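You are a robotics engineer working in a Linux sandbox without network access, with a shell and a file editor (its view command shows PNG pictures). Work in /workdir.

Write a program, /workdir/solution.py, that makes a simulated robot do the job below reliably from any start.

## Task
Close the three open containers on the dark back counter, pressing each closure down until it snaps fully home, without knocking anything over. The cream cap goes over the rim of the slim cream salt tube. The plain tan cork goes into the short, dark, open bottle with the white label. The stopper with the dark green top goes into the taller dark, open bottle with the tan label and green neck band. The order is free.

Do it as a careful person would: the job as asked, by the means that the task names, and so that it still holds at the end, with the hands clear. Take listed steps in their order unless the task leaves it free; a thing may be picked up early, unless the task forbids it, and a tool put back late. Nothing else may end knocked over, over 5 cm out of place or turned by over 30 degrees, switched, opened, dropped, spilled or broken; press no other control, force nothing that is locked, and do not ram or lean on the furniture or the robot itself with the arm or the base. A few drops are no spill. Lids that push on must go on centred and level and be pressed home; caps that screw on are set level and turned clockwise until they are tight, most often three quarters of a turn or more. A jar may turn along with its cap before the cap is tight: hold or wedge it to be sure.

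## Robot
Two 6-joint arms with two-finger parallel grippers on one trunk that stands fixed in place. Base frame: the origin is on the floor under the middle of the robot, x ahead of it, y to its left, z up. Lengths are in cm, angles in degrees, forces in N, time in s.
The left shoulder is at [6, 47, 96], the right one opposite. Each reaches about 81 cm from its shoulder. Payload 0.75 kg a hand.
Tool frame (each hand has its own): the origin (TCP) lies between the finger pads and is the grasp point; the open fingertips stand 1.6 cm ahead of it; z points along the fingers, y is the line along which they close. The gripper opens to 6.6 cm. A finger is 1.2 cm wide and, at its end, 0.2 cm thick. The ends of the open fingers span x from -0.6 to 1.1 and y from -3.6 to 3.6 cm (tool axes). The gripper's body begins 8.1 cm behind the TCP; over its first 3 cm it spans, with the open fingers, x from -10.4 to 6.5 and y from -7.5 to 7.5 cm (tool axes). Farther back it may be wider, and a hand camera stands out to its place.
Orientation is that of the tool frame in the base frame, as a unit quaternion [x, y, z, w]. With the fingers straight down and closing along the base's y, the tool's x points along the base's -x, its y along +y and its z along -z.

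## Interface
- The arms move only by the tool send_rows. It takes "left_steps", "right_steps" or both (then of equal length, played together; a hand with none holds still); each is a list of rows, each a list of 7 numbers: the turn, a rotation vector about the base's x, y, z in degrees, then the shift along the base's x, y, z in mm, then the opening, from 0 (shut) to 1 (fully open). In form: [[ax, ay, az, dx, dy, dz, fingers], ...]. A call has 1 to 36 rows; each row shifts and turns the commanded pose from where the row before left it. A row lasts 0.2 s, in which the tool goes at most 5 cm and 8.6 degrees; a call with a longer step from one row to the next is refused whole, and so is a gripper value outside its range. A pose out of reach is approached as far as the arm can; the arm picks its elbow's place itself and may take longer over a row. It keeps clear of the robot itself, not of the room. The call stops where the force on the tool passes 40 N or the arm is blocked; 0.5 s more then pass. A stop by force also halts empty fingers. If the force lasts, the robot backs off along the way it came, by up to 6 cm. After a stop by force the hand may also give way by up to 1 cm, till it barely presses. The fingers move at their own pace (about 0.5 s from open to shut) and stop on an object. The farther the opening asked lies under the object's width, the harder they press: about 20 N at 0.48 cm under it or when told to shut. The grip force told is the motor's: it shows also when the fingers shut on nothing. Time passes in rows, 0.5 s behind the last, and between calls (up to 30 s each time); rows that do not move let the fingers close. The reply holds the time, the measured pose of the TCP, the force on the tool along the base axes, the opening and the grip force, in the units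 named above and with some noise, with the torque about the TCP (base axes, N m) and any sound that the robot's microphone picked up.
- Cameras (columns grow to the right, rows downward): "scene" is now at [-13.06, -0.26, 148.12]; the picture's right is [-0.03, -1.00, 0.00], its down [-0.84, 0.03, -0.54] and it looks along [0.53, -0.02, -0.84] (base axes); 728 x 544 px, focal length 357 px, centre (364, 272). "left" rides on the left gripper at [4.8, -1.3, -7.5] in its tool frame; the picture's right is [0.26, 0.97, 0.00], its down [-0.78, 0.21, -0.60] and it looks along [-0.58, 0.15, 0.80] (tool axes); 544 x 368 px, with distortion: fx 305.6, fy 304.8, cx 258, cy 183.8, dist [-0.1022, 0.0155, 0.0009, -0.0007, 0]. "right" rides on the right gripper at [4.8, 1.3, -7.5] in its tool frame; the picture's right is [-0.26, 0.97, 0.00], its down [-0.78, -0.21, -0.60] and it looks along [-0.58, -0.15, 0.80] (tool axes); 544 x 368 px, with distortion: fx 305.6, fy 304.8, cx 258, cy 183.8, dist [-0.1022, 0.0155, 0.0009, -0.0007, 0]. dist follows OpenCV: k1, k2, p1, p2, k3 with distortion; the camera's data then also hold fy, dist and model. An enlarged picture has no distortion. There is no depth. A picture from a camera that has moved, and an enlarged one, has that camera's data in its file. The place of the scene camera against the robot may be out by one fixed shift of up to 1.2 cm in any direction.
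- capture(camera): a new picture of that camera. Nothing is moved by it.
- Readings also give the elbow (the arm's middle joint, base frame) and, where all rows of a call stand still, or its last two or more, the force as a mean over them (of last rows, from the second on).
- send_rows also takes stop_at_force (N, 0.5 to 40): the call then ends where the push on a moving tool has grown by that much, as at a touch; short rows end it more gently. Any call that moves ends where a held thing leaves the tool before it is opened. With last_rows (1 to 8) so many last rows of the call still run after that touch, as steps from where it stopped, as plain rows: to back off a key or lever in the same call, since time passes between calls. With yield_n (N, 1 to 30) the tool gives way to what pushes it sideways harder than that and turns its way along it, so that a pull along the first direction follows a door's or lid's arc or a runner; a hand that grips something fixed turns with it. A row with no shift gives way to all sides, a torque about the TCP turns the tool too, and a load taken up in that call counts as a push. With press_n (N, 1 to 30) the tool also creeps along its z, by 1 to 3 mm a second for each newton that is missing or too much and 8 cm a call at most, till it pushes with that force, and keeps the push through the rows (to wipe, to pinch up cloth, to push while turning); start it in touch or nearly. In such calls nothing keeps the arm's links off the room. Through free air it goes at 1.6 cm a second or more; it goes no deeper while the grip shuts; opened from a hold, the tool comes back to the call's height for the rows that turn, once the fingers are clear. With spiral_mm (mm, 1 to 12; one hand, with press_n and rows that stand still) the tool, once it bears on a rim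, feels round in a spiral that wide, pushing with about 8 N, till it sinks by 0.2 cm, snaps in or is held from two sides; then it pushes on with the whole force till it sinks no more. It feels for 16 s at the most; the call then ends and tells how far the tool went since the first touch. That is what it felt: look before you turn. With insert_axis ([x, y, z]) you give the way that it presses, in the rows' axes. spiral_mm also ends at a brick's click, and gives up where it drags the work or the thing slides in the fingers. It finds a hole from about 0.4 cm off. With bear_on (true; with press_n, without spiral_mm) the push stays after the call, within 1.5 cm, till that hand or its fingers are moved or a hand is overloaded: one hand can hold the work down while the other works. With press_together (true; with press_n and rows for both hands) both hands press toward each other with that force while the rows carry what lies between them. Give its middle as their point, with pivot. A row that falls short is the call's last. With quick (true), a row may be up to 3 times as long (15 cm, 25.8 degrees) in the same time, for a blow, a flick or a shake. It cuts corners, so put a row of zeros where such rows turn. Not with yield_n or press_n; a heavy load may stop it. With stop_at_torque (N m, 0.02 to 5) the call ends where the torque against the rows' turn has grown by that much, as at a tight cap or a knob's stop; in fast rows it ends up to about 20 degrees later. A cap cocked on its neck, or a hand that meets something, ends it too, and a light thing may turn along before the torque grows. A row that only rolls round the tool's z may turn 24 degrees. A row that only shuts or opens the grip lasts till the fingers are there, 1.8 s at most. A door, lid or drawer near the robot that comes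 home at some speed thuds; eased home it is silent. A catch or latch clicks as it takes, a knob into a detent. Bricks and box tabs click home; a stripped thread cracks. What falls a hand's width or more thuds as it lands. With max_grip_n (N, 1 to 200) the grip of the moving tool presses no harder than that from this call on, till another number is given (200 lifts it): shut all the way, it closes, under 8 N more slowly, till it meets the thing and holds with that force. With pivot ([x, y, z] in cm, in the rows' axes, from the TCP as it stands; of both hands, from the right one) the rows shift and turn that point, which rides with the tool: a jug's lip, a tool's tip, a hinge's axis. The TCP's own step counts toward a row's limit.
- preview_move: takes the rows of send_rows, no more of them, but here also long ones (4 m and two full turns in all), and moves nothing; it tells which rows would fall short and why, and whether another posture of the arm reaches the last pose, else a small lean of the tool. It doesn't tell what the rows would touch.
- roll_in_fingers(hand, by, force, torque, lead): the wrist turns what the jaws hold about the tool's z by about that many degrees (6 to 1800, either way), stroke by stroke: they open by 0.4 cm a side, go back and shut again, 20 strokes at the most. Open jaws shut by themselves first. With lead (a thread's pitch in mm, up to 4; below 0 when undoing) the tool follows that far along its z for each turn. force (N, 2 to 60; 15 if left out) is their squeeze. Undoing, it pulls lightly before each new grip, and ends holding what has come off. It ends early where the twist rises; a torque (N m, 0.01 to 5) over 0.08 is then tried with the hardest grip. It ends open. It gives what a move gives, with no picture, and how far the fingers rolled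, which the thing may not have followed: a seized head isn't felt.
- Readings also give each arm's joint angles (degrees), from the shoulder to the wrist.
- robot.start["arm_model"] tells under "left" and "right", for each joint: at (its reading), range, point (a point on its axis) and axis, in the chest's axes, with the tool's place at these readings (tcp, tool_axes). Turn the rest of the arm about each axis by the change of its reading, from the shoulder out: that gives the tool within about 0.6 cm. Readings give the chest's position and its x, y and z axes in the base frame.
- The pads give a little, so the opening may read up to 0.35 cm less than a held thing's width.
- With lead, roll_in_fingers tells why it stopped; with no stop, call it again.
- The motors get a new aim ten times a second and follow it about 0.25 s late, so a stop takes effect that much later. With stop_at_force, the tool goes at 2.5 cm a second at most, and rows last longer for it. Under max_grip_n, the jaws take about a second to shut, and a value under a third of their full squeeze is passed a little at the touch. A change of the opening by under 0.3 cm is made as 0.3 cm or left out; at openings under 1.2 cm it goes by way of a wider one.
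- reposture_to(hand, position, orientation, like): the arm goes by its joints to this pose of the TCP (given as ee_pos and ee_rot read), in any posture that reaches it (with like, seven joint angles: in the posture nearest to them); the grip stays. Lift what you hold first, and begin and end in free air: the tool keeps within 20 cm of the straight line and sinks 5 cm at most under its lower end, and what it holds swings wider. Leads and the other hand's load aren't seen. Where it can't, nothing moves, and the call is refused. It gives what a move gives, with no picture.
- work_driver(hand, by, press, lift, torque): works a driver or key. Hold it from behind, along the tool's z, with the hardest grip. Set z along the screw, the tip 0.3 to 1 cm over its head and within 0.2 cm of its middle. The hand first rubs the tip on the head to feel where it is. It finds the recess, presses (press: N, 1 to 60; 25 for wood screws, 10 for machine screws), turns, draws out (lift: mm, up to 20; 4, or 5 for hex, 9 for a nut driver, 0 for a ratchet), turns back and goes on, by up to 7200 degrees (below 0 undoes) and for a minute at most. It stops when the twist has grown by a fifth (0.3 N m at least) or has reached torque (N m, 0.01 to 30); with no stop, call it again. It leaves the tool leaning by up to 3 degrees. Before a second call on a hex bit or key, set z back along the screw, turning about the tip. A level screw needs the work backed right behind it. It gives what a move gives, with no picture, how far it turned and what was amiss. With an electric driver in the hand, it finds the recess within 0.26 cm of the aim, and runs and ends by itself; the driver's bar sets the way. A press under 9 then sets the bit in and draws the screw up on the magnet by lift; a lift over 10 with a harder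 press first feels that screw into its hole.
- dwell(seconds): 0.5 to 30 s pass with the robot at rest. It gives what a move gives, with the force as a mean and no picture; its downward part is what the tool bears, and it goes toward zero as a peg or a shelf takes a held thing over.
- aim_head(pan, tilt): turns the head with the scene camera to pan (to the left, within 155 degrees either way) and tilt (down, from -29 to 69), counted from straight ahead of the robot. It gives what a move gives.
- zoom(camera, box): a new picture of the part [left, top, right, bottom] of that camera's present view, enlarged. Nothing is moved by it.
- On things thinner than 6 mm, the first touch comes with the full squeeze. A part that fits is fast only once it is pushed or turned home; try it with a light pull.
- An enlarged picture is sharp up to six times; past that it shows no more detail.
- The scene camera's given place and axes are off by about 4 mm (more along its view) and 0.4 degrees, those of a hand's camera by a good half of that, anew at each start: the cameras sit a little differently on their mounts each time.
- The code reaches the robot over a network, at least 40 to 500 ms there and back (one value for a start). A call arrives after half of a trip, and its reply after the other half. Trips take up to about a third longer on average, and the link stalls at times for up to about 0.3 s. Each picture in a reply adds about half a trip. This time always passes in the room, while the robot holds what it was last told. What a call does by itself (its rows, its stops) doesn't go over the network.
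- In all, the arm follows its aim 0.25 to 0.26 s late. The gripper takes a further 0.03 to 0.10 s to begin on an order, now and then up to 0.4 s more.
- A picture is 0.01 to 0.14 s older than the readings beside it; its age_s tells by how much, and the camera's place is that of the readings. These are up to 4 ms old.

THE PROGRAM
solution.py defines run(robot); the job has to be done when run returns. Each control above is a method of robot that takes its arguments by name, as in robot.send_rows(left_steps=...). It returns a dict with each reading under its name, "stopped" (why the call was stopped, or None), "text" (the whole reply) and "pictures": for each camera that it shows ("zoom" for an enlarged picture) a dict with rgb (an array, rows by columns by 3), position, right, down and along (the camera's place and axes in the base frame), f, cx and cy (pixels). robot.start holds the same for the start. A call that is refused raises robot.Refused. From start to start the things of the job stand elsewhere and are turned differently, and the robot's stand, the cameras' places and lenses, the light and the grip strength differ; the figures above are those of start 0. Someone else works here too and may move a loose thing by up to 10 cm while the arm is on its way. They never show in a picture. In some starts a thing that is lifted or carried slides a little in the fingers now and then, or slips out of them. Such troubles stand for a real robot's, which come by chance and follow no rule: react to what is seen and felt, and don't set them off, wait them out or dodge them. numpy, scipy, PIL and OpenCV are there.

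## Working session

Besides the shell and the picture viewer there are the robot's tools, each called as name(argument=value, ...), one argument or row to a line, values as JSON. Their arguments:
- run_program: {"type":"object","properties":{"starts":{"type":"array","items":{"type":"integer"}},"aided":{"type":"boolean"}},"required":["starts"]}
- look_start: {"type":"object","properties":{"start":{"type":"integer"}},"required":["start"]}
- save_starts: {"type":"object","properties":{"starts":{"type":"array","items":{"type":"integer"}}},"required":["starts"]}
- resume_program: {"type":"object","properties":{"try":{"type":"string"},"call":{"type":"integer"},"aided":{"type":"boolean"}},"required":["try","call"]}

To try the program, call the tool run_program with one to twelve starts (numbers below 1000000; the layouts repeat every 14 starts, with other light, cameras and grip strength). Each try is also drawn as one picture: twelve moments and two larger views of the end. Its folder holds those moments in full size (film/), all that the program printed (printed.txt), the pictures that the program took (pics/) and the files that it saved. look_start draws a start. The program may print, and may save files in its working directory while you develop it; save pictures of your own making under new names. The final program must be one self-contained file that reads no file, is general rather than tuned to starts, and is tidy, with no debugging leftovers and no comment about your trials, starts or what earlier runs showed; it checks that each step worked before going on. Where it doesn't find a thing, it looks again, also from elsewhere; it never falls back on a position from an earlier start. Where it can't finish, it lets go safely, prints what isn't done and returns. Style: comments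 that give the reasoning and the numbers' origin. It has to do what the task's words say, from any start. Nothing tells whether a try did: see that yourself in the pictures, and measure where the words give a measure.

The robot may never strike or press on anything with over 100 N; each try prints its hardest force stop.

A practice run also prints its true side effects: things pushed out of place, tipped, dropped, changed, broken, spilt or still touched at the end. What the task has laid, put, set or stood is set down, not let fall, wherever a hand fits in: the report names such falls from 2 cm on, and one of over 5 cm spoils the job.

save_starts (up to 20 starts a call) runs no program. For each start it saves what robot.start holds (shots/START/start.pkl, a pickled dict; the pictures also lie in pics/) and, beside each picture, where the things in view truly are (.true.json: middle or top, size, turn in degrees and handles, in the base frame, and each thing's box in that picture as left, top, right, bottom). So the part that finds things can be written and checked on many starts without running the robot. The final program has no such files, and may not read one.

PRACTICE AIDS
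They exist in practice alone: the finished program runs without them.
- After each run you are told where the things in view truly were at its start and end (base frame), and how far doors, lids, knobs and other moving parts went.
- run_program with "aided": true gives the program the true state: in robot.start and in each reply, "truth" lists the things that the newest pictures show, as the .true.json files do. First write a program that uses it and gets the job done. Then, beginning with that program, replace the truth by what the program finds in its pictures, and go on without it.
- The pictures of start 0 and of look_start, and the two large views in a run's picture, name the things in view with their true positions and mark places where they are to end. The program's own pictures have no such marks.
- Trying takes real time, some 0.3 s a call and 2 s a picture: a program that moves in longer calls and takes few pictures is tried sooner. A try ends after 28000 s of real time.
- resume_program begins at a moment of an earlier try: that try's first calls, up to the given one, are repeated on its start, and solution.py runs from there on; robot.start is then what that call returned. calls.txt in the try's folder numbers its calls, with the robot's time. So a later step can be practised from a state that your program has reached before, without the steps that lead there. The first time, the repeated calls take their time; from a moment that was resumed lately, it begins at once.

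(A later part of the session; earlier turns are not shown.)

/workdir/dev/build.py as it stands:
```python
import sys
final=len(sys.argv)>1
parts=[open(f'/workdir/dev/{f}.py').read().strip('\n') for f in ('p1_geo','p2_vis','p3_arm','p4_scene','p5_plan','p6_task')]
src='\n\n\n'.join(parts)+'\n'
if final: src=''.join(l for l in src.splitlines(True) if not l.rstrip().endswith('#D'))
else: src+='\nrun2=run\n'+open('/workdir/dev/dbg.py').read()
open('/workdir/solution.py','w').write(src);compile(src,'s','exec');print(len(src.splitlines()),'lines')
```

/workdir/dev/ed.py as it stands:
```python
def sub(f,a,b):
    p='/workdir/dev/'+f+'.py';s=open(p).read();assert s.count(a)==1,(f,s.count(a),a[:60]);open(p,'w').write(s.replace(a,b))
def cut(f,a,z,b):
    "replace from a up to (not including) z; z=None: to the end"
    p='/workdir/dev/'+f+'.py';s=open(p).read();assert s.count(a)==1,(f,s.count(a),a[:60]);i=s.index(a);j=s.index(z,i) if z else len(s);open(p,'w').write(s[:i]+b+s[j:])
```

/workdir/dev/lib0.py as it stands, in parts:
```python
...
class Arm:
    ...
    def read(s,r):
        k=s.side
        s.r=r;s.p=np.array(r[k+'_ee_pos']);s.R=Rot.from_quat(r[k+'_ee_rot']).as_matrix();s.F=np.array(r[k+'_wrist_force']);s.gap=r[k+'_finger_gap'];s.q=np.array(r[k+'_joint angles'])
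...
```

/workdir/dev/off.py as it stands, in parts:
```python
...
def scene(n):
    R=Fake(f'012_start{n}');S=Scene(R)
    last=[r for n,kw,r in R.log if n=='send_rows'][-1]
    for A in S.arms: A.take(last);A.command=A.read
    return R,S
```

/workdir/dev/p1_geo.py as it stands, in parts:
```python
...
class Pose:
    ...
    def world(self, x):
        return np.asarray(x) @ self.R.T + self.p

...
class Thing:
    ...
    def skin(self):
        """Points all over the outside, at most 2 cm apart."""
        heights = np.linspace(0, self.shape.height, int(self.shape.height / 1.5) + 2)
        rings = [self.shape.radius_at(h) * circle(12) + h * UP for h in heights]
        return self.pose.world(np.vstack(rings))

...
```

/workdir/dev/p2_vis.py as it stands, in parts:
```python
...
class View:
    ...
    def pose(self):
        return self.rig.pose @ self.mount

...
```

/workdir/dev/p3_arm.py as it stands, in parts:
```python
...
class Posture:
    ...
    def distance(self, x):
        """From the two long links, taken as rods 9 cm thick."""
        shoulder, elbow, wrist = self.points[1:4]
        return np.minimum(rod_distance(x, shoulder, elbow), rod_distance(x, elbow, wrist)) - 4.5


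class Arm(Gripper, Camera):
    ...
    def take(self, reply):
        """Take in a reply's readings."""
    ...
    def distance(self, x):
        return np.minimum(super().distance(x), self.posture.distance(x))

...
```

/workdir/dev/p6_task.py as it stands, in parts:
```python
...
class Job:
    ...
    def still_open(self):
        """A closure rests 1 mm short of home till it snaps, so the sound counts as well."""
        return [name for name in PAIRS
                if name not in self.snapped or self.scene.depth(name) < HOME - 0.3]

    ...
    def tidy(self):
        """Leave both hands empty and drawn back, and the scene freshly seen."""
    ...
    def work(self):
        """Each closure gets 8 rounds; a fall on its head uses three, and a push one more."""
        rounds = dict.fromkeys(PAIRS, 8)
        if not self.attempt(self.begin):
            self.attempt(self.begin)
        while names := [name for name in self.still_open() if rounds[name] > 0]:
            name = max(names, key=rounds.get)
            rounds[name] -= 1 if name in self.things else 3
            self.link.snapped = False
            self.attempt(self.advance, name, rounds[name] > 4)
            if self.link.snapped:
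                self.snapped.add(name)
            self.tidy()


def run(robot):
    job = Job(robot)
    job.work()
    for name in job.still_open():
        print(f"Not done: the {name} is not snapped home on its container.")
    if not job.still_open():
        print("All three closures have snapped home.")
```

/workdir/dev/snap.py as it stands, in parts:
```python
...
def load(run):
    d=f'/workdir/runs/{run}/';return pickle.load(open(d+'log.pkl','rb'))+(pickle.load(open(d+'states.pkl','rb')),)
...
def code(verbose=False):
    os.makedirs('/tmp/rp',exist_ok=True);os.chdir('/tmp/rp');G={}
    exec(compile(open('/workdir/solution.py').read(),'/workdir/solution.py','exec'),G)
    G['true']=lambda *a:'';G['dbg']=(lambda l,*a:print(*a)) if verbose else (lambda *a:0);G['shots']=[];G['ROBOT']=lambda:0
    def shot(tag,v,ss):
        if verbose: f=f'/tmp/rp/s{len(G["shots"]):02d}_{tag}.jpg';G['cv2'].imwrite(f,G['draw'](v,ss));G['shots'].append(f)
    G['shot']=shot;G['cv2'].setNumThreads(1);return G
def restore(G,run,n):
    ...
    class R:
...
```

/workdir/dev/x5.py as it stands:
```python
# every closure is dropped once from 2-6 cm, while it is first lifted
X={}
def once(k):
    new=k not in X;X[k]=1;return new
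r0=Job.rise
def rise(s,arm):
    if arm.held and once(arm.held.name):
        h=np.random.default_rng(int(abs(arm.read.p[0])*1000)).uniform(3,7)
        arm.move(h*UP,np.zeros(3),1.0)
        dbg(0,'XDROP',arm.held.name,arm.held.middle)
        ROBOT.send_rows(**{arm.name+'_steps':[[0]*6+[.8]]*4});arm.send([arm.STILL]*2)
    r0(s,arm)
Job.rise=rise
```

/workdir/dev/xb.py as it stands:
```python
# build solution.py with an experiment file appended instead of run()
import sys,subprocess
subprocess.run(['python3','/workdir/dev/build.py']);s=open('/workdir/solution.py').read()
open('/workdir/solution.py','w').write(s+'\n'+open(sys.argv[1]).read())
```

```bash
cd /workdir/dev && cat snap.py rep.py clr.py; ls /workdir /workdir/tries 2>/dev/null | head -40; df -h /workdir | tail -1
```

```text
# states.pkl per run: scene state before each zoom; restore() rebuilds it under the present code
import sys,pickle,os,glob,numpy as np,functools
sys.path.insert(0,'/workdir/dev')
STATE='''
def state(sc,n):
    import sys
    f=sys._getframe();st=[];loc={}
    while f:
        st.append(f.f_code.co_name)
        for k in('arm','closure','container'):
            if k not in loc and hasattr(f.f_locals.get(k),'name'): loc[k]=f.f_locals[k].name
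        f=f.f_back
    P=lambda p:p and (p.p.copy(),p.R.copy())
    return dict(n=n,stack=st[2:10],loc=loc,head=(P(sc.head.pose),sc.head.counter_colour),clutter=np.int8(sc.clutter.data),things={k:P(t.pose) for k,t in sc.things.items()},
      arms=[dict(poses={k:P(getattr(a,k)) for k in('pose','read','command','mount','grip')},held=a.held and a.held.name,**{k:np.copy(getattr(a,k)) if getattr(a,k) is not None else None for k in('gap','shift_error','wrist_error','counter_colour')}) for a in sc.arms])
'''
def make(run):
    from replay import replay
    out=[]
    def hook(G):
        exec(STATE,G);S=[];i0=G['Scene'].__init__;l0=G['Camera'].look
        def init(s,r): i0(s,r);S.append(s)
        def look(s,*a): out.append(G['state'](S[0],G['ROBOT'].n+1));return l0(s,*a)
        G['Scene'].__init__=init;G['Camera'].look=look
    replay(run,hook);pickle.dump(out,open(f'/workdir/runs/{run}/states.pkl','wb'))
@functools.lru_cache(1)
def load(run):
    d=f'/workdir/runs/{run}/';return pickle.load(open(d+'log.pkl','rb'))+(pickle.load(open(d+'states.pkl','rb')),)
def CAP(run):
    import json
    T=json.load(open(glob.glob(f'/workdir/shots/{int(run.split("start")[1])%14}/**/*scene*.true.json',recursive=True)[0]));T=T if isinstance(T,list) else T.get('things',T)
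    return [o for o in T if o['name']=='salt tube cap'][0]['centre'][:2]+[0]
def code(verbose=False):
    os.makedirs('/tmp/rp',exist_ok=True);os.chdir('/tmp/rp');G={}
    exec(compile(open('/workdir/solution.py').read(),'/workdir/solution.py','exec'),G)
    G['true']=lambda *a:'';G['dbg']=(lambda l,*a:print(*a)) if verbose else (lambda *a:0);G['shots']=[];G['ROBOT']=lambda:0
    def shot(tag,v,ss):
        if verbose: f=f'/tmp/rp/s{len(G["shots"]):02d}_{tag}.jpg';G['cv2'].imwrite(f,G['draw'](v,ss));G['shots'].append(f)
    G['shot']=shot;G['cv2'].setNumThreads(1);return G
def restore(G,run,n):
    start,log,states=load(run);s=[x for x in states if x['n']==n][0];P=lambda p:p and G['Pose'](*p)
    class R:
        Refused=ValueError;i=0
        def __getattr__(r,k):
            def f(**kw): r.i+=1;assert log[r.i-1][0]==k and log[r.i-1][1].get('camera')==kw.get('camera'),(k,r.i);return log[r.i-1][2]
            return f
    r=R();r.start=start;job=G['Job'](r);r.i=n-1;sc=job.scene;job.r=r;job.s=s
    sc.head.pose,sc.head.counter_colour=P(s['head'][0]),s['head'][1];sc.clutter=G['KDTree'](s['clutter'])
    sc.things.update({k:G['Thing'](k,P(p)) for k,p in s['things'].items()})
    sc.spots={k:sc.things[k].pose.p for k in G['PAIRS'] if k in sc.things and sc.things[k].pose.p[2]<75}
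    job.cap=np.array(CAP(run));sc.cooler=job.cap+[11,-29,0]
    for a,d in zip(sc.arms,s['arms']):
        for k,v in d.items(): setattr(a,k,np.copy(v) if isinstance(v,np.ndarray) else v)
        for k,v in d['poses'].items(): setattr(a,k,P(v))
        a.gap=float(a.gap);a.held=d['held'] and sc.things[d['held']];a.posture=G['Posture'](a.shoulder,a.read)
    job.arm=s['loc'].get('arm') and sc.arms[s['loc']['arm']=='right']
    job.truth=lambda:functools.reduce(lambda a,b:{**a,**b},[G['tru'](x) for x in [start]+[l[2] for l in log[:r.i]]])
    return job
if __name__=='__main__':

    list(map(make,[d.split('/')[-1] for a in sys.argv[1:] for d in glob.glob(f'/workdir/runs/{a}*')]))
# one-paragraph digest of each try of a run
import sys,re,glob,numpy as np
V=lambda s:np.array(s.split(),float)
for d in sorted(glob.glob(f'/workdir/runs/{sys.argv[1]}_*'),key=lambda x:int(x.split('start')[1])):
    o=[];F=0;dr=0
    for l in open(d+'/dbg.txt'):
        n=re.match(r'\s*\[(\d+)\]',l)
        if not n: continue
        n=n[1];w=l.split()[1:];a=re.findall(r'\[([^]]*)\]',l)
        if not w: continue
        if w[0] in('PICK','PUSH','RECOVERY'): o.append(f'\n  [{n}] {w[0][:4] if w[0]!="PICK" else ""} {w[1]} {w[2][0]} {w[3]} {w[4]}');F=dr=0
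        elif w[0] in('PLACE','REST'): o.append('->'+'rest'*(w[0]=='REST')+w[4])
        elif w[0]=='RIM': o.append('r')
        elif w[0]=='BLOCKED': o.append('b'+w[1])
        elif w[0]=='IN': o.append('IN');F=dr=0
        elif w[0]=='held' and (s:=np.linalg.norm(V(a[1])-V(a[3])))>.2: o.append('slid%.1f[%s]'%(s,n))
        elif w[0]=='route' and float(w[1])>60: o.append('route%s[%s]'%(w[1],n))
        elif w[0]=='press': F=max(F,V(a[2])[2]);dr=max(dr,np.hypot(*V(a[1])[:2]))
        elif w[0]=='PRESSED': o.append('%s F%.0f dr%.2f d%s'%('SNAP' if w[2]=='True' else 'nosnap',F,dr,w[3]))
        elif w[0]=='doubt': o.append(f'?{w[1]}[{n}]')
        elif w[0].isupper(): o.append(f'<[{n}] '+' '.join(w[w[0]=='SETBACK':])[:70]+'>')
        elif w[0]=='#':
            t=re.sub(r"'stops so far[^']*'|'heard: snap'",'',' '.join(w[2:]))
            if len(t)>6: o.append(f'#[{n}]'+t[:60])
    print(d.split('/')[-1],'calls',n,open(d+'/printed.txt').read().strip().split('\n')[-1][:50],' '.join(o))
# true clearance of hand+links along the logged path, per obstacle
from snap import *
import json
G=code();Pose=G['Pose'];Rot=G['Rotation']
for d in sorted(glob.glob(f'/workdir/runs/{sys.argv[1]}_*'),key=lambda x:int(x.split('start')[1])):
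    if not os.path.exists(d+'/log.pkl'): continue
    run=d.split('/')[-1];st,log,states=load(run);cap=np.array(CAP(run));O={}
    T={}
    for f in glob.glob(f'/workdir/shots/{int(run.split("start")[1])%14}/**/*.true.json',recursive=True):
        t=json.load(open(f));T.update({(o['name'],)+tuple(o['centre']):o for o in (t if isinstance(t,list) else t.get('things',t)) if 'centre' in o})
    def cyl(c,r,z0,z1): h,a=G['lattice'](np.linspace(z0,z1,6),np.radians(range(0,360,20))).reshape(-1,2).T;return np.c_[c[0]+r*np.cos(a),c[1]+r*np.sin(a),h]
    O['glass']=np.vstack([cyl(cap+[x,y,0],3.8,74,z) for x,y,z in[(14,19.6,86.5),(14,28,82.8),(14,36,86.5),(22.5,10.1,82.8),(22.5,18.4,86.5)]])
    O['syrup']=np.vstack([cyl(cap+[13,-22,0],3.6,74,88),cyl(cap+[13,-22,0],1.6,88,95.5)])
    F=G['filled'];O['door']=F((11,-68,76),(11,-29,120),2)+cap;O['handle']=F((7.7,-31.7,92),(7.7,-30.7,107),1)+cap;O['shelf']=F((22,-29,123),(22,50,126),2)+cap
    S=[s for s in states if len(s['things'])==6 and np.any(s['arms'][1]['wrist_error'])];off=S[0]['things']['cap'][0]*[1,1,0]-cap
    best={};last={};k=0
    for n,(c,kw,r) in enumerate(log,1):
        if c!='send_rows' or n<S[0]['n']: continue
        s=([x for x in states if x['n']>n+1] or states[-1:])[0];side='left' if 'left_steps' in kw else 'right';a=s['arms'][side=='right']
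        sh=np.add(st['arm_model'][side]['point'][1],st['chest position']);rd=Pose(r[side+'_ee_pos'],Rot.from_quat(r[side+'_ee_rot']).as_matrix())
        p=rd.moved(a['shift_error']-off,a['wrist_error']@G['Posture'](sh,rd).axes[3:]);q=last.get(side,p);last[side]=p
        v=53.3+8-cap[1]+r['right_elbow'][1]
        if v<best.get('wall',(99,))[0]: best['wall']=(v,n,side[0])
        ob=dict(O);ob.update({t:G['Thing'](t,Pose(*s['things'][t]).moved(-off)).skin() for t in('tall','short','tube') if t in s['things'] and np.linalg.norm(s['things'][t][0]+[0,0,G['SHAPES'][t].height]-off-p.p)>5})
        m=int(np.linalg.norm(p.p-q.p)/2+np.linalg.norm(q.way_to(p)[1])*6)+1
        for i in range(m):
            x=q.toward(p,(i+1)/m);g=G['Gripper'](x,r[side+'_finger_gap']);po=G['Posture'](sh,x)
            for name,pts in ob.items():
                v=min(g.distance(pts).min(),po.distance(pts).min())
                if v<best.get(name,(99,))[0]: best[name]=(v,n,side[0])
    print(run,off[:2].round(1),' '.join('%s %.1f[%d%s]'%(k,*v) for k,v in sorted(best.items(),key=lambda e:e[1]) if v[0]<4))
/workdir:
dev
pics
runs
shots
solution.py
start0
/dev/vda        252G   22G   60G  27% /
```

```bash
cd /workdir/dev && python3 - <<'E'
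from ed import *
cut('p6_task','def run(robot):',None,'''def run(robot):
    try:
        job = Job(robot)
    except Setback as setback:
        print(f"Not done: no container is closed, because {setback}")
        return
    job.work()
    job.report()
''')
sub('p6_task','''            self.tidy()


''','''            self.tidy()

    def report(self):
        for name in self.still_open():
            print(f"Not done: the {name} is not snapped home on its container.")
        for arm in self.scene.arms:
            if arm.held:
                print(f"Not done: there was no safe place to put the {arm.held.name} down.")
        if not self.still_open():
            print("All three closures have snapped home.")


''')
E
python3 xb.py x5.py
```

```text
1905 lines
```

run_program(
  starts=[42,43,44,47,51],
  aided=true,
)

```text
start 42: the program ran to its end; ended at 619 s after 527 calls; force stops 0; side effects: none; picture: runs/028_start42/film.png
truly, at the start (base frame, cm): salt tube middle [47.9, 2.4, 78.4], turned 42.0 degrees; gin bottle middle [46.2, 23.2, 82.1], turned 103.0 degrees; gin bottle middle [45.9, -21.1, 84.5], turned -171.0 degrees; gin bottle stopper middle [41.0, 6.0, 75.5], turned -90.0 degrees; syrup bottle cap middle [56.0, -24.0, 94.6], turned -98.0 degrees; salt tube cap middle [43.0, -2.0, 75.0], turned -90.0 degrees; gin bottle stopper middle [42.0, -10.0, 75.5], turned -90.0 degrees; tall ribbed glass middle [57.0, 17.6, 80.2], turned -46.0 degrees; ribbed glass middle [57.0, 26.0, 78.4], turned -57.0 degrees; syrup bottle middle [56.0, -24.0, 84.6], turned -98.0 degrees
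truly, at the end (base frame, cm): salt tube middle [47.7, 2.1, 78.4], turned 42.0 degrees; gin bottle middle [46.2, 23.2, 82.1], turned 103.0 degrees; gin bottle middle [45.9, -21.1, 84.5], turned -171.0 degrees; gin bottle stopper middle [45.9, -21.1, 95.0], turned 58.0 degrees; gin bottle stopper middle [46.2, 23.2, 90.1], turned -151.0 degrees; syrup bottle cap middle [56.0, -24.0, 94.6], turned -98.0 degrees; salt tube cap middle [47.7, 2.1, 82.1], turned 138.0 degrees; tall ribbed glass middle [57.0, 17.6, 80.2], turned -46.0 degrees; wine cooler door middle [55.8, -50.1, 97.5], turned to 0.0 degrees (shut 0.0, open 88.0); ribbed glass middle [57.0, 26.0, 78.4], turned -57.0 degrees; syrup bottle middle [56.0, -24.0, 84.6], turned -98.0 degrees; ribbed glass middle [57.0, 34.0, 78.4], turned -68.0 degrees; vermouth bottle cap middle [63.5, -40.6, 106.2], turned -97.0 degrees; tall ribbed glass middle [57.0, 42.5, 80.2], turned -79.0 degrees
truly, parts that move: wine cooler door turns from 0 (shut) to 88 (open) degrees: 0 at the start, 0 to 0 on the way, 0 at the end; middle drawer slides from 0 (shut) to 360 (open) mm: 0 at the start, 0 to 0 on the way, 0 at the end
Setback: the cork slipped out of the fingers
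Setback: the stopper slipped out of the fingers
Setback: the cap slipped out of the fingers
Setback: the stopper sits badly in the fingers
All three closures have snapped home.

start 43: the program ran to its end; ended at 580 s after 514 calls; force stops 0; side effects: none; picture: runs/028_start43/film.png
truly, at the start (base frame, cm): salt tube middle [42.1, -0.4, 78.4], turned -6.0 degrees; gin bottle middle [41.2, 19.0, 82.1], turned 10.0 degrees; gin bottle middle [40.3, -17.5, 84.5], turned 103.0 degrees; syrup bottle cap middle [51.0, -19.0, 94.6], turned -98.0 degrees; gin bottle stopper middle [37.0, -5.0, 75.5], turned -90.0 degrees; syrup bottle middle [51.0, -19.0, 84.6], turned -98.0 degrees; gin bottle stopper middle [36.0, 11.0, 75.5], turned -90.0 degrees; salt tube cap middle [38.0, 3.0, 75.0], turned -90.0 degrees; tall ribbed glass middle [52.0, 22.6, 80.2], turned -46.0 degrees; wine cooler door middle [50.8, -45.1, 97.5], turned to 0.0 degrees (shut 0.0, open 88.0); vermouth bottle middle [58.5, -35.6, 92.7], turned -97.0 degrees; ribbed glass middle [52.0, 31.0, 78.4], turned -57.0 degrees; ribbed glass middle [60.5, 13.1, 78.4], turned 9.0 degrees; ribbed glass middle [60.5, 21.4, 78.4], turned -2.0 degrees; ribbed glass middle [52.0, 39.0, 78.4], turned -68.0 degrees; tall ribbed glass middle [60.5, 29.8, 80.2], turned -13.0 degrees
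truly, at the end (base frame, cm): salt tube middle [41.8, 0.0, 78.4], turned -6.0 degrees; gin bottle middle [41.2, 19.0, 82.1], turned 10.0 degrees; gin bottle middle [40.3, -17.5, 84.5], turned 103.0 degrees; gin bottle stopper middle [40.3, -17.5, 95.0], turned -152.0 degrees; gin bottle stopper middle [41.2, 19.0, 90.1], turned -92.0 degrees; syrup bottle cap middle [51.0, -19.0, 94.6], turned -98.0 degrees; wine cooler door middle [50.8, -45.1, 97.5], turned to 0.0 degrees (shut 0.0, open 88.0); vermouth bottle cap middle [58.5, -35.6, 106.2], turned -97.0 degrees; tall ribbed glass middle [52.0, 22.6, 80.2], turned -46.0 degrees; syrup bottle middle [51.0, -19.0, 84.6], turned -98.0 degrees; salt tube cap middle [41.8, 0.0, 82.1], turned -127.0 degrees; ribbed glass middle [52.0, 31.0, 78.4], turned -57.0 degrees; ribbed glass middle [52.0, 39.0, 78.4], turned -68.0 degrees; vermouth bottle middle [58.5, -35.6, 92.7], turned -97.0 degrees; tall ribbed glass middle [52.0, 47.5, 80.2], turned -79.0 degrees
truly, parts that move: wine cooler door turns from 0 (shut) to 88 (open) degrees: 0 at the start, 0 to 0 on the way, 0 at the end; middle drawer slides from 0 (shut) to 360 (open) mm: 0 at the start, 0 to 0 on the way, 0 at the end; right drawer slides from 0 (shut) to 360 (open) mm: 0 at the start, 0 to 0 on the way, 0 at the end
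Setback: the cork slipped out of the fingers
Setback: the stopper slipped out of the fingers
Setback: the cap slipped out of the fingers
Setback: the stopper is not clearly seen over its container
All three closures have snapped home.

start 44: the program ran to its end; ended at 714 s after 615 calls; force stops 0; side effects: none; picture: runs/028_start44/film.png
truly, at the start (base frame, cm): 
truly, at the end (base frame, cm): salt tube middle [38.5, 9.9, 78.4], turned -39.0 degrees; gin bottle middle [33.4, 28.0, 82.1], turned 57.0 degrees; gin bottle middle [41.6, -2.8, 84.5], turned 65.0 degrees; syrup bottle cap middle [46.0, -14.0, 94.6], turned -98.0 degrees; wine cooler door middle [45.8, -40.1, 97.5], turned to 0.0 degrees (shut 0.0, open 88.0); vermouth bottle cap middle [53.5, -30.6, 106.2], turned -97.0 degrees; gin bottle stopper middle [41.6, -2.8, 95.0], turned 153.0 degrees; gin bottle stopper middle [29.7, 20.6, 75.2], turned -158.0 degrees; salt tube cap middle [38.5, 9.9, 82.1], turned -171.0 degrees; tall ribbed glass middle [47.0, 27.6, 80.2], turned -46.0 degrees; vermouth bottle middle [53.5, -30.6, 92.7], turned -97.0 degrees; ribbed glass middle [47.0, 36.0, 78.4], turned -57.0 degrees; syrup bottle middle [46.0, -14.0, 84.6], turned -98.0 degrees; white aperitif bottle cap middle [54.0, -45.8, 106.7], turned -106.0 degrees; ribbed glass middle [47.0, 44.0, 78.4], turned -68.0 degrees; ball scoop middle [58.4, -36.4, 122.3], turned -145.0 degrees
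truly, parts that move: wine cooler door turns from 0 (shut) to 88 (open) degrees: 0 at the start, 0 to 0 on the way, 0 at the end; middle drawer slides from 0 (shut) to 360 (open) mm: 0 at the start, 0 to 0 on the way, 0 at the end
Setback: the cork slipped out of the fingers
Setback: the stopper slipped out of the fingers
Setback: the cap slipped out of the fingers
Setback: the left hand met something on its way down
Setback: the left hand met something on its way down
Setback: the left hand met something on its way down
Setback: the left hand met something on its way down
Setback: the left hand met something on its way down
Setback: the left hand met something on its way down
Setback: the left hand met something on its way down
Not done: the cork is not snapped home on its container.

start 47: the program ran to its end; ended at 1356 s after 1023 calls; force stops 0; side effects: none; picture: runs/028_start47/film.png
truly, at the start (base frame, cm): salt tube middle [42.9, 3.4, 78.4], turned 144.0 degrees; gin bottle middle [36.1, 27.7, 82.1], turned 44.0 degrees; gin bottle middle [40.7, -13.6, 84.5], turned 154.0 degrees; syrup bottle cap middle [51.0, -14.0, 94.6], turned -98.0 degrees; gin bottle stopper middle [37.0, 0.0, 75.5], turned -90.0 degrees; salt tube cap middle [38.0, 8.0, 75.0], turned -90.0 degrees; syrup bottle middle [51.0, -14.0, 84.6], turned -98.0 degrees; gin bottle stopper middle [36.0, 16.0, 75.5], turned -90.0 degrees; tall ribbed glass middle [52.0, 27.6, 80.2], turned -46.0 degrees; vermouth bottle cap middle [58.5, -30.6, 106.2], turned -97.0 degrees; ribbed glass middle [52.0, 36.0, 78.4], turned -57.0 degrees; ribbed glass middle [60.5, 18.1, 78.4], turned 9.0 degrees; wine cooler door middle [50.8, -40.1, 97.5], turned to 0.0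 degrees (shut 0.0, open 88.0); ribbed glass middle [60.5, 26.4, 78.4], turned -2.0 degrees; vermouth bottle middle [58.5, -30.6, 92.7], turned -97.0 degrees; tall ribbed glass middle [60.5, 34.8, 80.2], turned -13.0 degrees
truly, at the end (base frame, cm): salt tube middle [42.6, 3.6, 78.4], turned 145.0 degrees; gin bottle middle [36.1, 27.7, 82.1], turned 44.0 degrees; gin bottle middle [40.7, -13.6, 84.5], turned 154.0 degrees; gin bottle stopper middle [36.1, 27.7, 90.1], turned -95.0 degrees; gin bottle stopper middle [40.7, -13.6, 95.0], turned -65.0 degrees; wine cooler door middle [50.8, -40.1, 97.5], turned to 0.0 degrees (shut 0.0, open 88.0); syrup bottle cap middle [51.0, -14.0, 94.6], turned -98.0 degrees; vermouth bottle cap middle [58.5, -30.6, 106.2], turned -97.0 degrees; tall ribbed glass middle [52.0, 27.6, 80.2], turned -46.0 degrees; white aperitif bottle cap middle [59.0, -45.8, 106.7], turned -106.0 degrees; salt tube cap middle [42.6, 3.6, 82.1], turned -44.0 degrees; vermouth bottle middle [58.5, -30.6, 92.7], turned -97.0 degrees; syrup bottle middle [51.0, -14.0, 84.6], turned -98.0 degrees; ribbed glass middle [52.0, 36.0, 78.4], turned -57.0 degrees; ribbed glass middle [52.0, 44.0, 78.4], turned -68.0 degrees; ball scoop middle [63.4, -36.4, 122.3], turned -145.0 degrees
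truly, parts that move: wine cooler door turns from 0 (shut) to 88 (open) degrees: 0 at the start, 0 to 0 on the way, 0 at the end; middle drawer slides from 0 (shut) to 360 (open) mm: 0 at the start, 0 to 0 on the way, 0 at the end; right drawer slides from 0 (shut) to 360 (open) mm: 0 at the start, 0 to 0 on the way, 0 at the end
Setback: the cork slipped out of the fingers
Setback: the stopper slipped out of the fingers
Setback: the cap slipped out of the fingers
Setback: neither hand can get at the cap
All three closures have snapped home.

start 51: the program ran to its end; ended at 582 s after 482 calls; force stops 0; side effects: none; picture: runs/028_start51/film.png
truly, at the start (base frame, cm): salt tube middle [37.6, -1.4, 78.4], turned -97.0 degrees; gin bottle middle [42.7, 21.7, 82.1], turned -38.0 degrees; gin bottle middle [45.7, -25.2, 84.5], turned -91.0 degrees; syrup bottle cap middle [56.0, -24.0, 94.6], turned -98.0 degrees; gin bottle stopper middle [42.0, -10.0, 75.5], turned -90.0 degrees; salt tube cap middle [43.0, -2.0, 75.0], turned -90.0 degrees; syrup bottle middle [56.0, -24.0, 84.6], turned -98.0 degrees; gin bottle stopper middle [41.0, 6.0, 75.5], turned -90.0 degrees; tall ribbed glass middle [57.0, 17.6, 80.2], turned -46.0 degrees; wine cooler door middle [55.8, -50.1, 97.5], turned to 0.0 degrees (shut 0.0, open 88.0); vermouth bottle middle [63.5, -40.6, 92.7], turned -97.0 degrees
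truly, at the end (base frame, cm): salt tube middle [37.3, -1.6, 78.4], turned -97.0 degrees; gin bottle middle [42.7, 21.7, 82.1], turned -38.0 degrees; gin bottle middle [45.7, -25.2, 84.5], turned -90.0 degrees; gin bottle stopper middle [45.7, -25.2, 95.0], turned 104.0 degrees; gin bottle stopper middle [42.7, 21.7, 90.1], turned 74.0 degrees; syrup bottle cap middle [56.0, -24.0, 94.6], turned -98.0 degrees; salt tube cap middle [37.3, -1.6, 82.1], turned -89.0 degrees; wine cooler door middle [55.8, -50.1, 97.5], turned to 0.0 degrees (shut 0.0, open 88.0); syrup bottle middle [56.0, -24.0, 84.6], turned -98.0 degrees; tall ribbed glass middle [57.0, 17.6, 80.2], turned -46.0 degrees; vermouth bottle cap middle [63.5, -40.6, 106.2], turned -97.0 degrees; ribbed glass middle [57.0, 26.0, 78.4], turned -57.0 degrees; ribbed glass middle [57.0, 34.0, 78.4], turned -68.0 degrees; tall ribbed glass middle [57.0, 42.5, 80.2], turned -79.0 degrees
truly, parts that move: wine cooler door turns from 0 (shut) to 88 (open) degrees: 0 at the start, 0 to 0 on the way, 0 at the end; middle drawer slides from 0 (shut) to 360 (open) mm: 0 at the start, 0 to 0 on the way, 0 at the end; right drawer slides from 0 (shut) to 360 (open) mm: 0 at the start, 0 to 0 on the way, 0 at the end
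Setback: the cork slipped out of the fingers
Setback: the stopper slipped out of the fingers
All three closures have snapped home.
```

```bash
cd /workdir/dev; python3 rep.py 028; python3 clr.py 028
```

```text
028_start42 calls 527 All three closures have snapped home. 
  [14]  cork l 3.29 -72/20 <[42] XDROP cork [39.85 6.49 77. ]> <[44] the cork slipped out of the fingers> 
  [59]  stopper r 2.79 -24/10 <[90] XDROP stopper [ 40.75 -10.82 77.06]> <[92] the stopper slipped out of the fingers> 
  [107]  cap r 4.38 72/30 <[140] XDROP cap [41.81 -2.52 75.85]> <[142] the cap slipped out of the fingers> 
  [157]  cork l 3.66 -24/10 ->-87/10 r IN SNAP F20 dr0.15 d1.65 
  [268] RECO stopper r 41.83 24/15 
  [278] RECO stopper r 42.00 25/15 slid0.7[302] slid0.8[302] slid0.6[302] slid0.7[302] <[302] the stopper sits badly in the fingers> ->rest-24/34 
  [344]  cap r 7.02 120/20 ->35/20 IN SNAP F18 dr0.11 d1.65 
  [431]  stopper r 17.07 70/5 
  [450]  stopper r 16.72 70/5 ->60/82 route10000.0[473] <[473] NOWAY> ->-48/82 IN SNAP F13 dr0.10 d1.53
028_start43 calls 514 All three closures have snapped home. 
  [14]  cork l 3.69 12/20 <[42] XDROP cork [35.74 11.16 77.71]> <[44] the cork slipped out of the fingers> 
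  [59]  stopper r 2.75 60/10 <[93] XDROP stopper [36.55 -6.26 79.04]> <[95] the stopper slipped out of the fingers> 
  [110]  cap l 3.75 -48/20 <[142] XDROP cap [37.61 2.98 78.15]> <[144] the cap slipped out of the fingers> 
  [159]  cork l 4.43 96/20 ->95/21 r IN SNAP F20 dr0.09 d1.57 
  [278]  stopper r 13.58 -146/5 
  [291]  stopper r 12.98 -145/5 ->12/87 <[330] the stopper is not clearly seen over its container> ->60/87 route10000.0[331] <[331] NOWAY> ->-48/87 IN SNAP F15 dr0.06 d1.54 
  [385]  cap l 5.11 -72/20 ->-99/20 r r IN SNAP F18 dr0.15 d1.89
028_start44 calls 615 Not done: the cork is not snapped home on its cont 
  [14]  cork l 3.31 36/10 <[43] XDROP cork [30.03 16.4 78.35]> <[45] the cork slipped out of the fingers> 
  [60]  stopper l 3.91 -24/30 <[92] XDROP stopper [31.08 0.18 77.34]> <[94] the stopper slipped out of the fingers> 
  [109]  cap l 6.33 60/20 <[140] XDROP cap [32.05 8.44 77.69]> <[142] the cap slipped out of the fingers> 
  [157] RECO cork l 42.52 25/24 
  [167] RECO cork l 42.66 25/24 b2.0 <[180] the left hand met something on its way down> 
  [194]  stopper l 9.16 -67/24 
  [210]  stopper l 8.78 -68/24 ->-72/45 route20000.0[235] <[235] NOWAY> ->-108/45 route10032.5[235] <[235] NOWAY> ->-12/45 r IN SNAP F18 dr0.21 d1.54 
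  [313]  cap l 4.30 -60/10 ->-147/11 IN SNAP F12 dr0.28 d1.70 
  [391] RECO cork l 45.95 25/24 
  [401] RECO cork l 46.34 25/24 b2.0 <[415] the left hand met something on its way down> route77.8[416] 
  [429] RECO cork l 52.54 25/24 route64.5[429] 
  [439] RECO cork l 52.54 24/24 b2.0 <[452] the left hand met something on its way down> route101.7[453] 
  [466] RECO cork l 58.98 25/24 route91.4[466] 
  [476] RECO cork l 59.01 26/24 b2.0 <[489] the left hand met something on its way down> route128.0[490] 
  [503] RECO cork l 65.40 25/24 route118.3[503] 
  [513] RECO cork l 65.27 24/24 b2.0 <[526] the left hand met something on its way down> route154.2[527] 
  [540] RECO cork l 71.83 25/24 route145.3[540] 
  [550] RECO cork l 71.87 25/24 b2.0 <[563] the left hand met something on its way down> route182.0[564] 
  [577] RECO cork l 79.30 22/24 route172.8[577] 
  [587] RECO cork l 78.55 22/24 b2.0 <[601] the left hand met something on its way down> route209.9[602]
028_start47 calls 1023 All three closures have snapped home. 
  [14]  cork l 3.07 36/10 <[41] XDROP cork [34.86 16.55 77.41]> <[43] the cork slipped out of the fingers> 
  [58]  stopper r 2.82 60/10 <[91] XDROP stopper [35.86 -0.6 78.97]> <[93] the stopper slipped out of the fingers> 
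  [108]  cap l 3.41 -72/20 <[136] XDROP cap [36.95 8.41 77.99]> <[138] the cap slipped out of the fingers> 
  [156]  cork l 4.31 84/20 ?cap[159] 
  [163]  cork l 4.14 84/20 ?cap[166] 
  [170]  cork l 4.02 84/20 ?cap[173] 
  [174]  cork l 3.91 84/20 ->72/22 r IN nosnap F31 dr0.16 d1.77 
  [277] RECO stopper r 51.62 -36/24 
  [290] RECO stopper r 51.48 -36/24 ->rest36/44 <[373] neither hand can get at the cap> 
  [384] PUSH cork l 2.82 -48/8 SNAP F22 dr0.06 d1.61 
  [433]  stopper r 13.23 41/15 
  [449]  stopper r 13.01 42/15 ->12/83 r IN SNAP F19 dr0.12 d1.51 
  [547] RECO cap l 43.05 -168/34 
  [560] RECO cap l 42.87 -168/34 ->rest12/44 
  [622] RECO cap l 17.28 -169/15 
  [635] RECO cap l 8.30 11/44 ->rest24/34 
  [741] RECO cap l 41.46 12/34 
  [757] RECO cap l 41.29 12/34 ->rest12/44 
  [842] RECO cap l 15.82 -169/5 
  [858] RECO cap l 15.63 -169/5 ->rest0/0 
  [922]  cap l 7.29 24/34 
  [938]  cap l 7.10 24/34 ->-84/55 IN SNAP F18 dr0.23 d1.67
028_start51 calls 482 All three closures have snapped home. 
  [14]  cork l 2.69 -72/10 <[44] XDROP cork [39.76 6.72 77.63]> <[46] the cork slipped out of the fingers> 
  [61]  stopper r 4.11 36/20 <[90] XDROP stopper [ 40.64 -10.4 78.55]> <[92] the stopper slipped out of the fingers> 
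  [107]  cap r 7.72 108/30 <[137] XDROP cap [41.88 -2.2 75.69]> slid0.7[141] ->111/29 IN SNAP F14 dr0.24 d1.71 
  [188]  cork l 11.47 -45/5 
  [198]  cork l 11.49 -45/5 ->-60/84 IN SNAP F11 dr0.12 d1.55 
  [293] RECO stopper r 46.01 -120/24 
  [303] RECO stopper r 46.06 -156/24 ->rest-12/44 
  [369]  stopper r 17.59 -11/15 
  [382]  stopper r 16.52 -10/15 ->-60/79 IN SNAP F25 dr0.13 d1.67
028_start42 [-0.6 -0.1] tall 0.2[456r] short 1.3[255l] tube 2.0[320r] syrup 3.5[447r]
028_start43 [ 0.2 -0.6] short 1.2[265l] tube 1.7[403l] tall 2.4[92r]
028_start44 [-0.5 -0.3] tube 1.0[233l] tall 1.3[300l] short 1.4[485l]
028_start47 [-0.6 -0. ] tube 1.1[569l] short 1.3[262l] tall 1.3[534r] glass 3.7[877l]
028_start51 [-0.7  0.2] tube 0.8[126r] short 1.3[280l] tall 1.9[309r]
```

View /workdir/runs/028_start44/film.png

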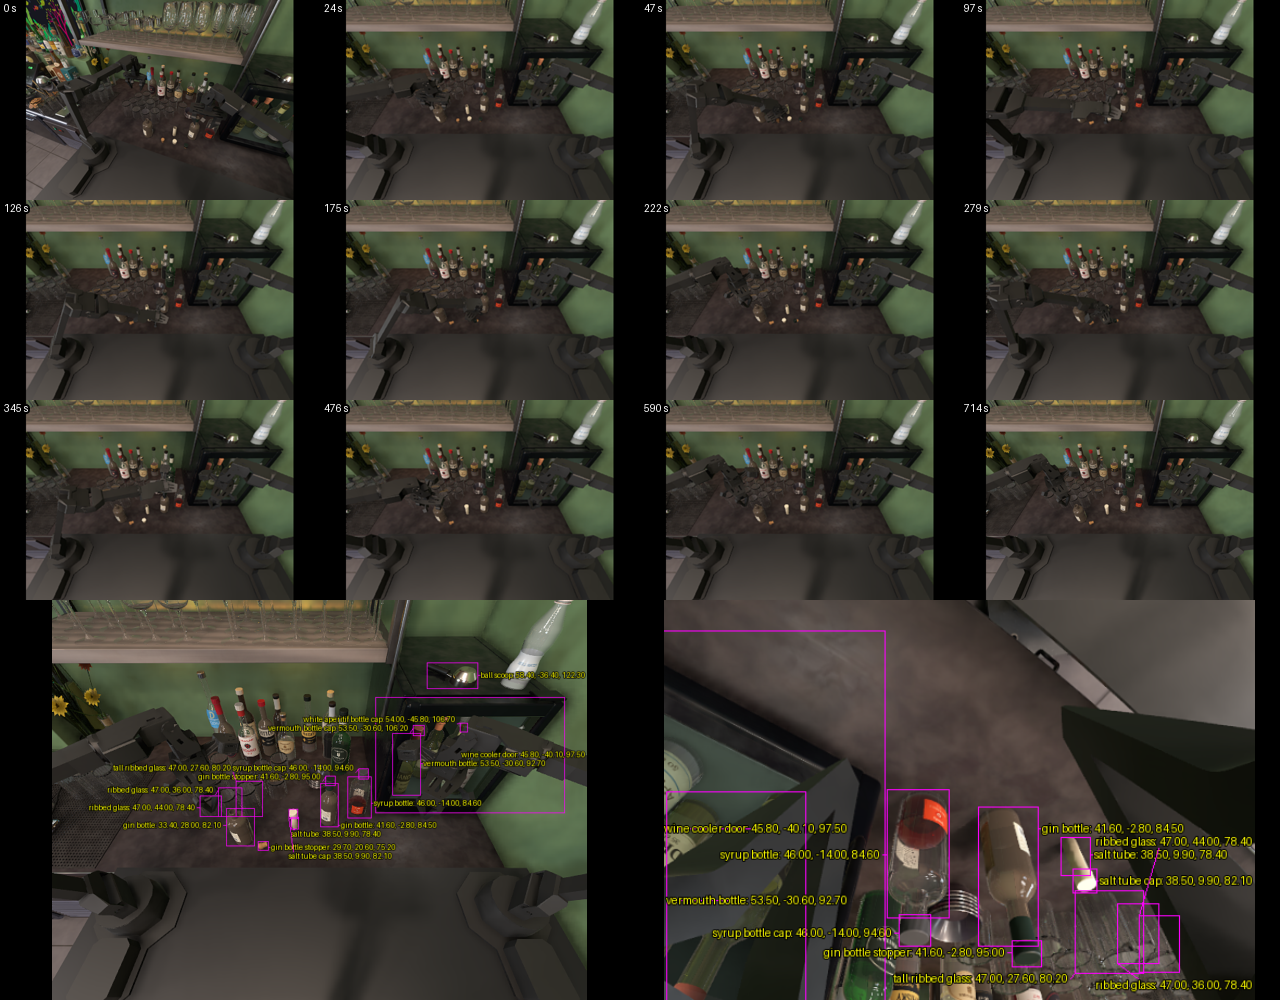

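```bash
cd /workdir/runs && awk -F'[][]' '$2>=167 && $2<=181' 028_start44/dbg.txt | cut -c1-170; echo; awk -F'[][]' '$2>=449 && $2<=462' 028_start42/dbg.txt | cut -c1-170
```

```text
 [167] inspect cork left 0.82 [0.82 0.17 0.12 0.04 0.03 0.   0.   0.09 0.06 0.25 0.19 0.81 0.66 0.17 0.16 0.04 0.09 0.17 0.23 0.19 0.22 0.26 0.31 0.37 0.35 0.23 0.14] [29
[167] RECOVERY cork left 42.66 25/24
 [167] route 2.3 [26. 19. 83.] [26. 19. 83.] [27. 19. 82.] [27. 19. 82.]
 [170] align left ['short 0.60', 'cork 0.73', 'cap 0.92']
  [170] [-1.06 -1.98 -0.02] [ 2.65 -3.36  3.29]
 [172] align left ['short 0.59', 'cork 0.77']
  [172] [-1.11 -1.92 -0.11] [ 3.29 -3.89  2.9 ]
 [172] pick look [29.32 20.18 74.96] [-0.42  0.91  0.02] cork[29.7, 20.5, 75.2]t90
 [174] align left ['cork 0.70']
  [174] [-1.33 -2.14 -0.05] [ 3.3  -3.98  2.87]
 [174] pick look [29.28 20.17 75.  ] [-0.45  0.89  0.06] cork[29.7, 20.5, 75.2]t90
  [174] lower miss0.52 [ 0.26 -1.49  3.14] [-4.9  4.8  6.3]
  [175] lower miss0.04 [ 0.72 -1.2   2.62] [-2.2  2.1  6.1]
  [176] lower miss0.08 [ 0.63 -1.06  2.16] [-2.5  0.6  5.2]
  [177] lower miss0.07 [ 0.63 -0.99  2.07] [-1.3  3.2  7.9]
  [178] lower miss0.08 [ 0.63 -0.98  2.05] [-3.7  2.5 13.2]
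  [179] lower miss0.10 [ 0.59 -0.85  2.  ] [-4.   4.  16.9]
[179] BLOCKED 2.0
[180] SETBACK the left hand met something on its way down 
 [181] route 47.8 [30. 19. 84.] [ 24.  25. 104.] [ 23.  26. 106.] [ 23.  26. 106.]

 [449] align right ['tube 0.78', 'stopper 0.54', 'cap 0.61']
  [449] [-0.79 -0.14  0.03] [ 1.24  0.37 -4.18]
 [450] inspect stopper right 0.63 [0.63 0.19 0.21 0.   0.02 0.03 0.01 0.02 0.01 0.02 0.01 0.02 0.01 0.03 0.02 0.03 0.02 0.04 0.05 0.63 0.39 0.38 0.16 0.   0.   0.01 0.02]
[450] PICK stopper right 16.72 70/5
 [450] route 5.4 [ 47. -12.  83.] [ 47. -12.  83.] [ 47. -11.  83.] [ 47. -11.  83.]
 [453] align right ['tube 0.73', 'stopper 0.54', 'cap 0.58']
  [453] [-0.8  -0.16  0.11] [ 1.1   0.76 -4.  ]
 [455] align right ['stopper 0.57']
  [455] [-0.76 -0.1   0.15] [ 1.19  0.61 -4.02]
 [455] pick look [47.78 -9.97 75.45] [-0.33 -0.94  0.04] stopper[48.5, -9.9, 75.4]t90
 [457] align right ['stopper 0.56']
  [457] [-0.74 -0.17  0.15] [ 1.09  0.71 -3.9 ]
 [457] pick look [47.78 -9.97 75.45] [-0.33 -0.94  0.03] stopper[48.5, -9.9, 75.4]t90
  [457] lower miss0.94 [ 0.29 -0.26  2.77] [4.  2.4 5.2]
  [458] lower miss0.31 [0.58 0.27 2.68] [-5.1 -4.7  4.5]
  [459] lower miss0.12 [0.58 0.61 2.29] [ 0.9 -1.3  5. ]
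  [460] lower miss0.21 [0.49 0.63 1.9 ] [-2.9 -2.4  4. ]
  [461] lower miss0.17 [0.35 0.51 1.68] [0.9 0.8 3.5]
  [462] lower miss0.14 [0.24 0.22 1.31] [-13.7 -10.8   2.7]
```

```bash
cd /workdir/dev && cat > u22.py <<'E'
from snap import *
G=code();Pose=G['Pose'];Rot=G['Rotation']
run='028_start44';st,log,states=load(run)
j=restore(G,run,174);a=j.scene.arms[0]
print(st['arm_model']['left']['range'])
for n in range(175,181):
    r=log[n-1][2];a.take(r);c=a.pose.world(a.CORNERS);d=G['box_distance'](c,*G['DECK']);c2=a.read.world(a.CORNERS);d2=G['box_distance'](c2,*G['DECK'])
    print(n,a.read.p,a.pose.R[:,0],'deck %.1f'%d.min(),c[d.argmin()],a.CORNERS[d.argmin()],'read %.1f'%d2.min(),{k:round(a.distance(t.skin()).min(),1) for k,t in j.things.items() if k in('short','tube')},[v for k,v in r.items() if k.startswith('left_joint')],r['left_wrist_torque'],a.force)
print(log[178][2]['text'][-300:])
E
python3 u22.py
```

```text
[[-175.0, 175.0], [-104.0, 70.0], [0.0, 0.0], [2.0, 178.0], [-175.0, 175.0], [-105.0, 126.0], [-175.0, 175.0]]
175 [31.12 21.12 78.74] [-0.8  -0.42 -0.43] deck 2.1 [19.88 17.58 83.96] [ 6.5  2.6 -9.2] read 3.5 {'short': np.float64(1.7), 'tube': np.float64(6.8)} [[59.7, 23.4, 0.0, 121.1, -40.1, 42.2, 124.3]] [0.4, 0.0, 0.15] [-2.2  2.1  6.1]
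176 [31.04 21.25 78.28] [-0.8  -0.41 -0.43] deck 1.9 [19.83 17.7  83.54] [ 6.5  2.6 -9.2] read 3.3 {'short': np.float64(1.6), 'tube': np.float64(6.8)} [[59.7, 24.1, 0.0, 121.1, -40.2, 42.0, 124.4]] [0.27, 0.0, 0.17] [-2.5  0.6  5.2]
177 [31.04 21.31 78.19] [-0.81 -0.41 -0.43] deck 1.9 [19.84 17.73 83.47] [ 6.5  2.6 -9.2] read 3.3 {'short': np.float64(1.6), 'tube': np.float64(6.7)} [[59.7, 24.3, 0.0, 121.1, -40.2, 42.0, 124.4]] [-0.3, 0.13, -0.05] [-1.3  3.2  7.9]
178 [31.04 21.31 78.17] [-0.81 -0.4  -0.43] deck 1.9 [19.83 17.75 83.43] [ 6.5  2.6 -9.2] read 3.3 {'short': np.float64(1.7), 'tube': np.float64(6.7)} [[59.7, 24.3, 0.0, 121.1, -40.3, 42.0, 124.1]] [0.2, 0.06, -0.01] [-3.7  2.5 13.2]
179 [31.   21.44 78.12] [-0.81 -0.4  -0.43] deck 1.8 [19.79 17.87 83.39] [ 6.5  2.6 -9.2] read 3.3 {'short': np.float64(1.7), 'tube': np.float64(6.7)} [[59.8, 24.4, 0.0, 121.1, -40.3, 42.3, 124.0]] [-0.12, 0.26, 0.02] [-4.   4.  16.9]
180 [30.94 21.4  78.19] [-0.81 -0.41 -0.43] deck 1.8 [19.74 17.76 83.45] [ 6.5  2.6 -9.2] read 3.3 {'short': np.float64(1.6), 'tube': np.float64(6.8)} [[59.8, 24.4, 0.0, 121.1, -40.1, 42.4, 124.2]] [0.0, 0.04, 0.09] [ 3.1 -5.7 -8.5]
ht_joint angles: [50.4, -16.2, 0.0, 106.5, 1.2, 90.4, 0.5]
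right_elbow: [4.31, -49.01, 126.51]
left joints allow a turn about the tool's z of: [160.0, -50.0]
chest position: [-0.01, 0.01, 96.0]
chest axes: [[1.0, 0.0, 0.0002], [0.0, 1.0, 0.0001], [-0.0002, -0.0001, 1.0]]
head pan, tilt: [-0.1, 50.1]
```

```bash
cd /workdir/dev && mkdir -p bak28 && cp p?_*.py bak28/ && cat u16.py && python3 build.py && ls ../runs | grep -E '^0(21|24)' | tr '\n' ' '
```

```text
# planner on all layouts with a fresh clutter map
from snap import *
import time
G=code();yt=G['yt'];P=G['Planner']
for run in sys.argv[1:]:
    S=load(run)[2];n=[s['n'] for s in S if 'watch' in s['stack']][0];j=restore(G,run,n);sc=j.scene;o='%-9s'%run[4:]
    j.r.i=[s['n'] for s in S if 'overview' in s['stack']][0]-1;sc.map_clutter(sc.head.overview())
    for a in sc.arms: a.pose=j.park_pose(a);a.posture=G['Posture'](a.shoulder,a.pose)
    for name in G['PAIRS']:
        c,g,a=min(((*P(sc,a,name).best_pick(),a) for a in sc.arms),key=lambda x:x[0]);p0=a.pose;r1=P(sc,a,name).route(G['stand_off'](g))
        a.held=sc.things[name];a.grip=g.inv()@a.held.pose;a.pose=g.moved([0,0,5]);p=P(sc,a,name);c2,g2=p.best_place();r2=p.route(G['stand_off'](g2))
        o+=' | %s %.1f %s r%.0f > %.1f %s r%.0f'%(a.name[0],c,yt(g.R),100*r1[0],c2,yt(g2.R),100*r2[0]);a.held=None;a.pose=p0
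    print(o,flush=True)
1905 lines
021_start140 021_start141 021_start142 021_start144 021_start146 021_start148 021_start150 021_start153 024_start1008 024_start1009 024_start1011 024_start1014 024_start1016 024_start1018 024_start1020 024_start1021 
```

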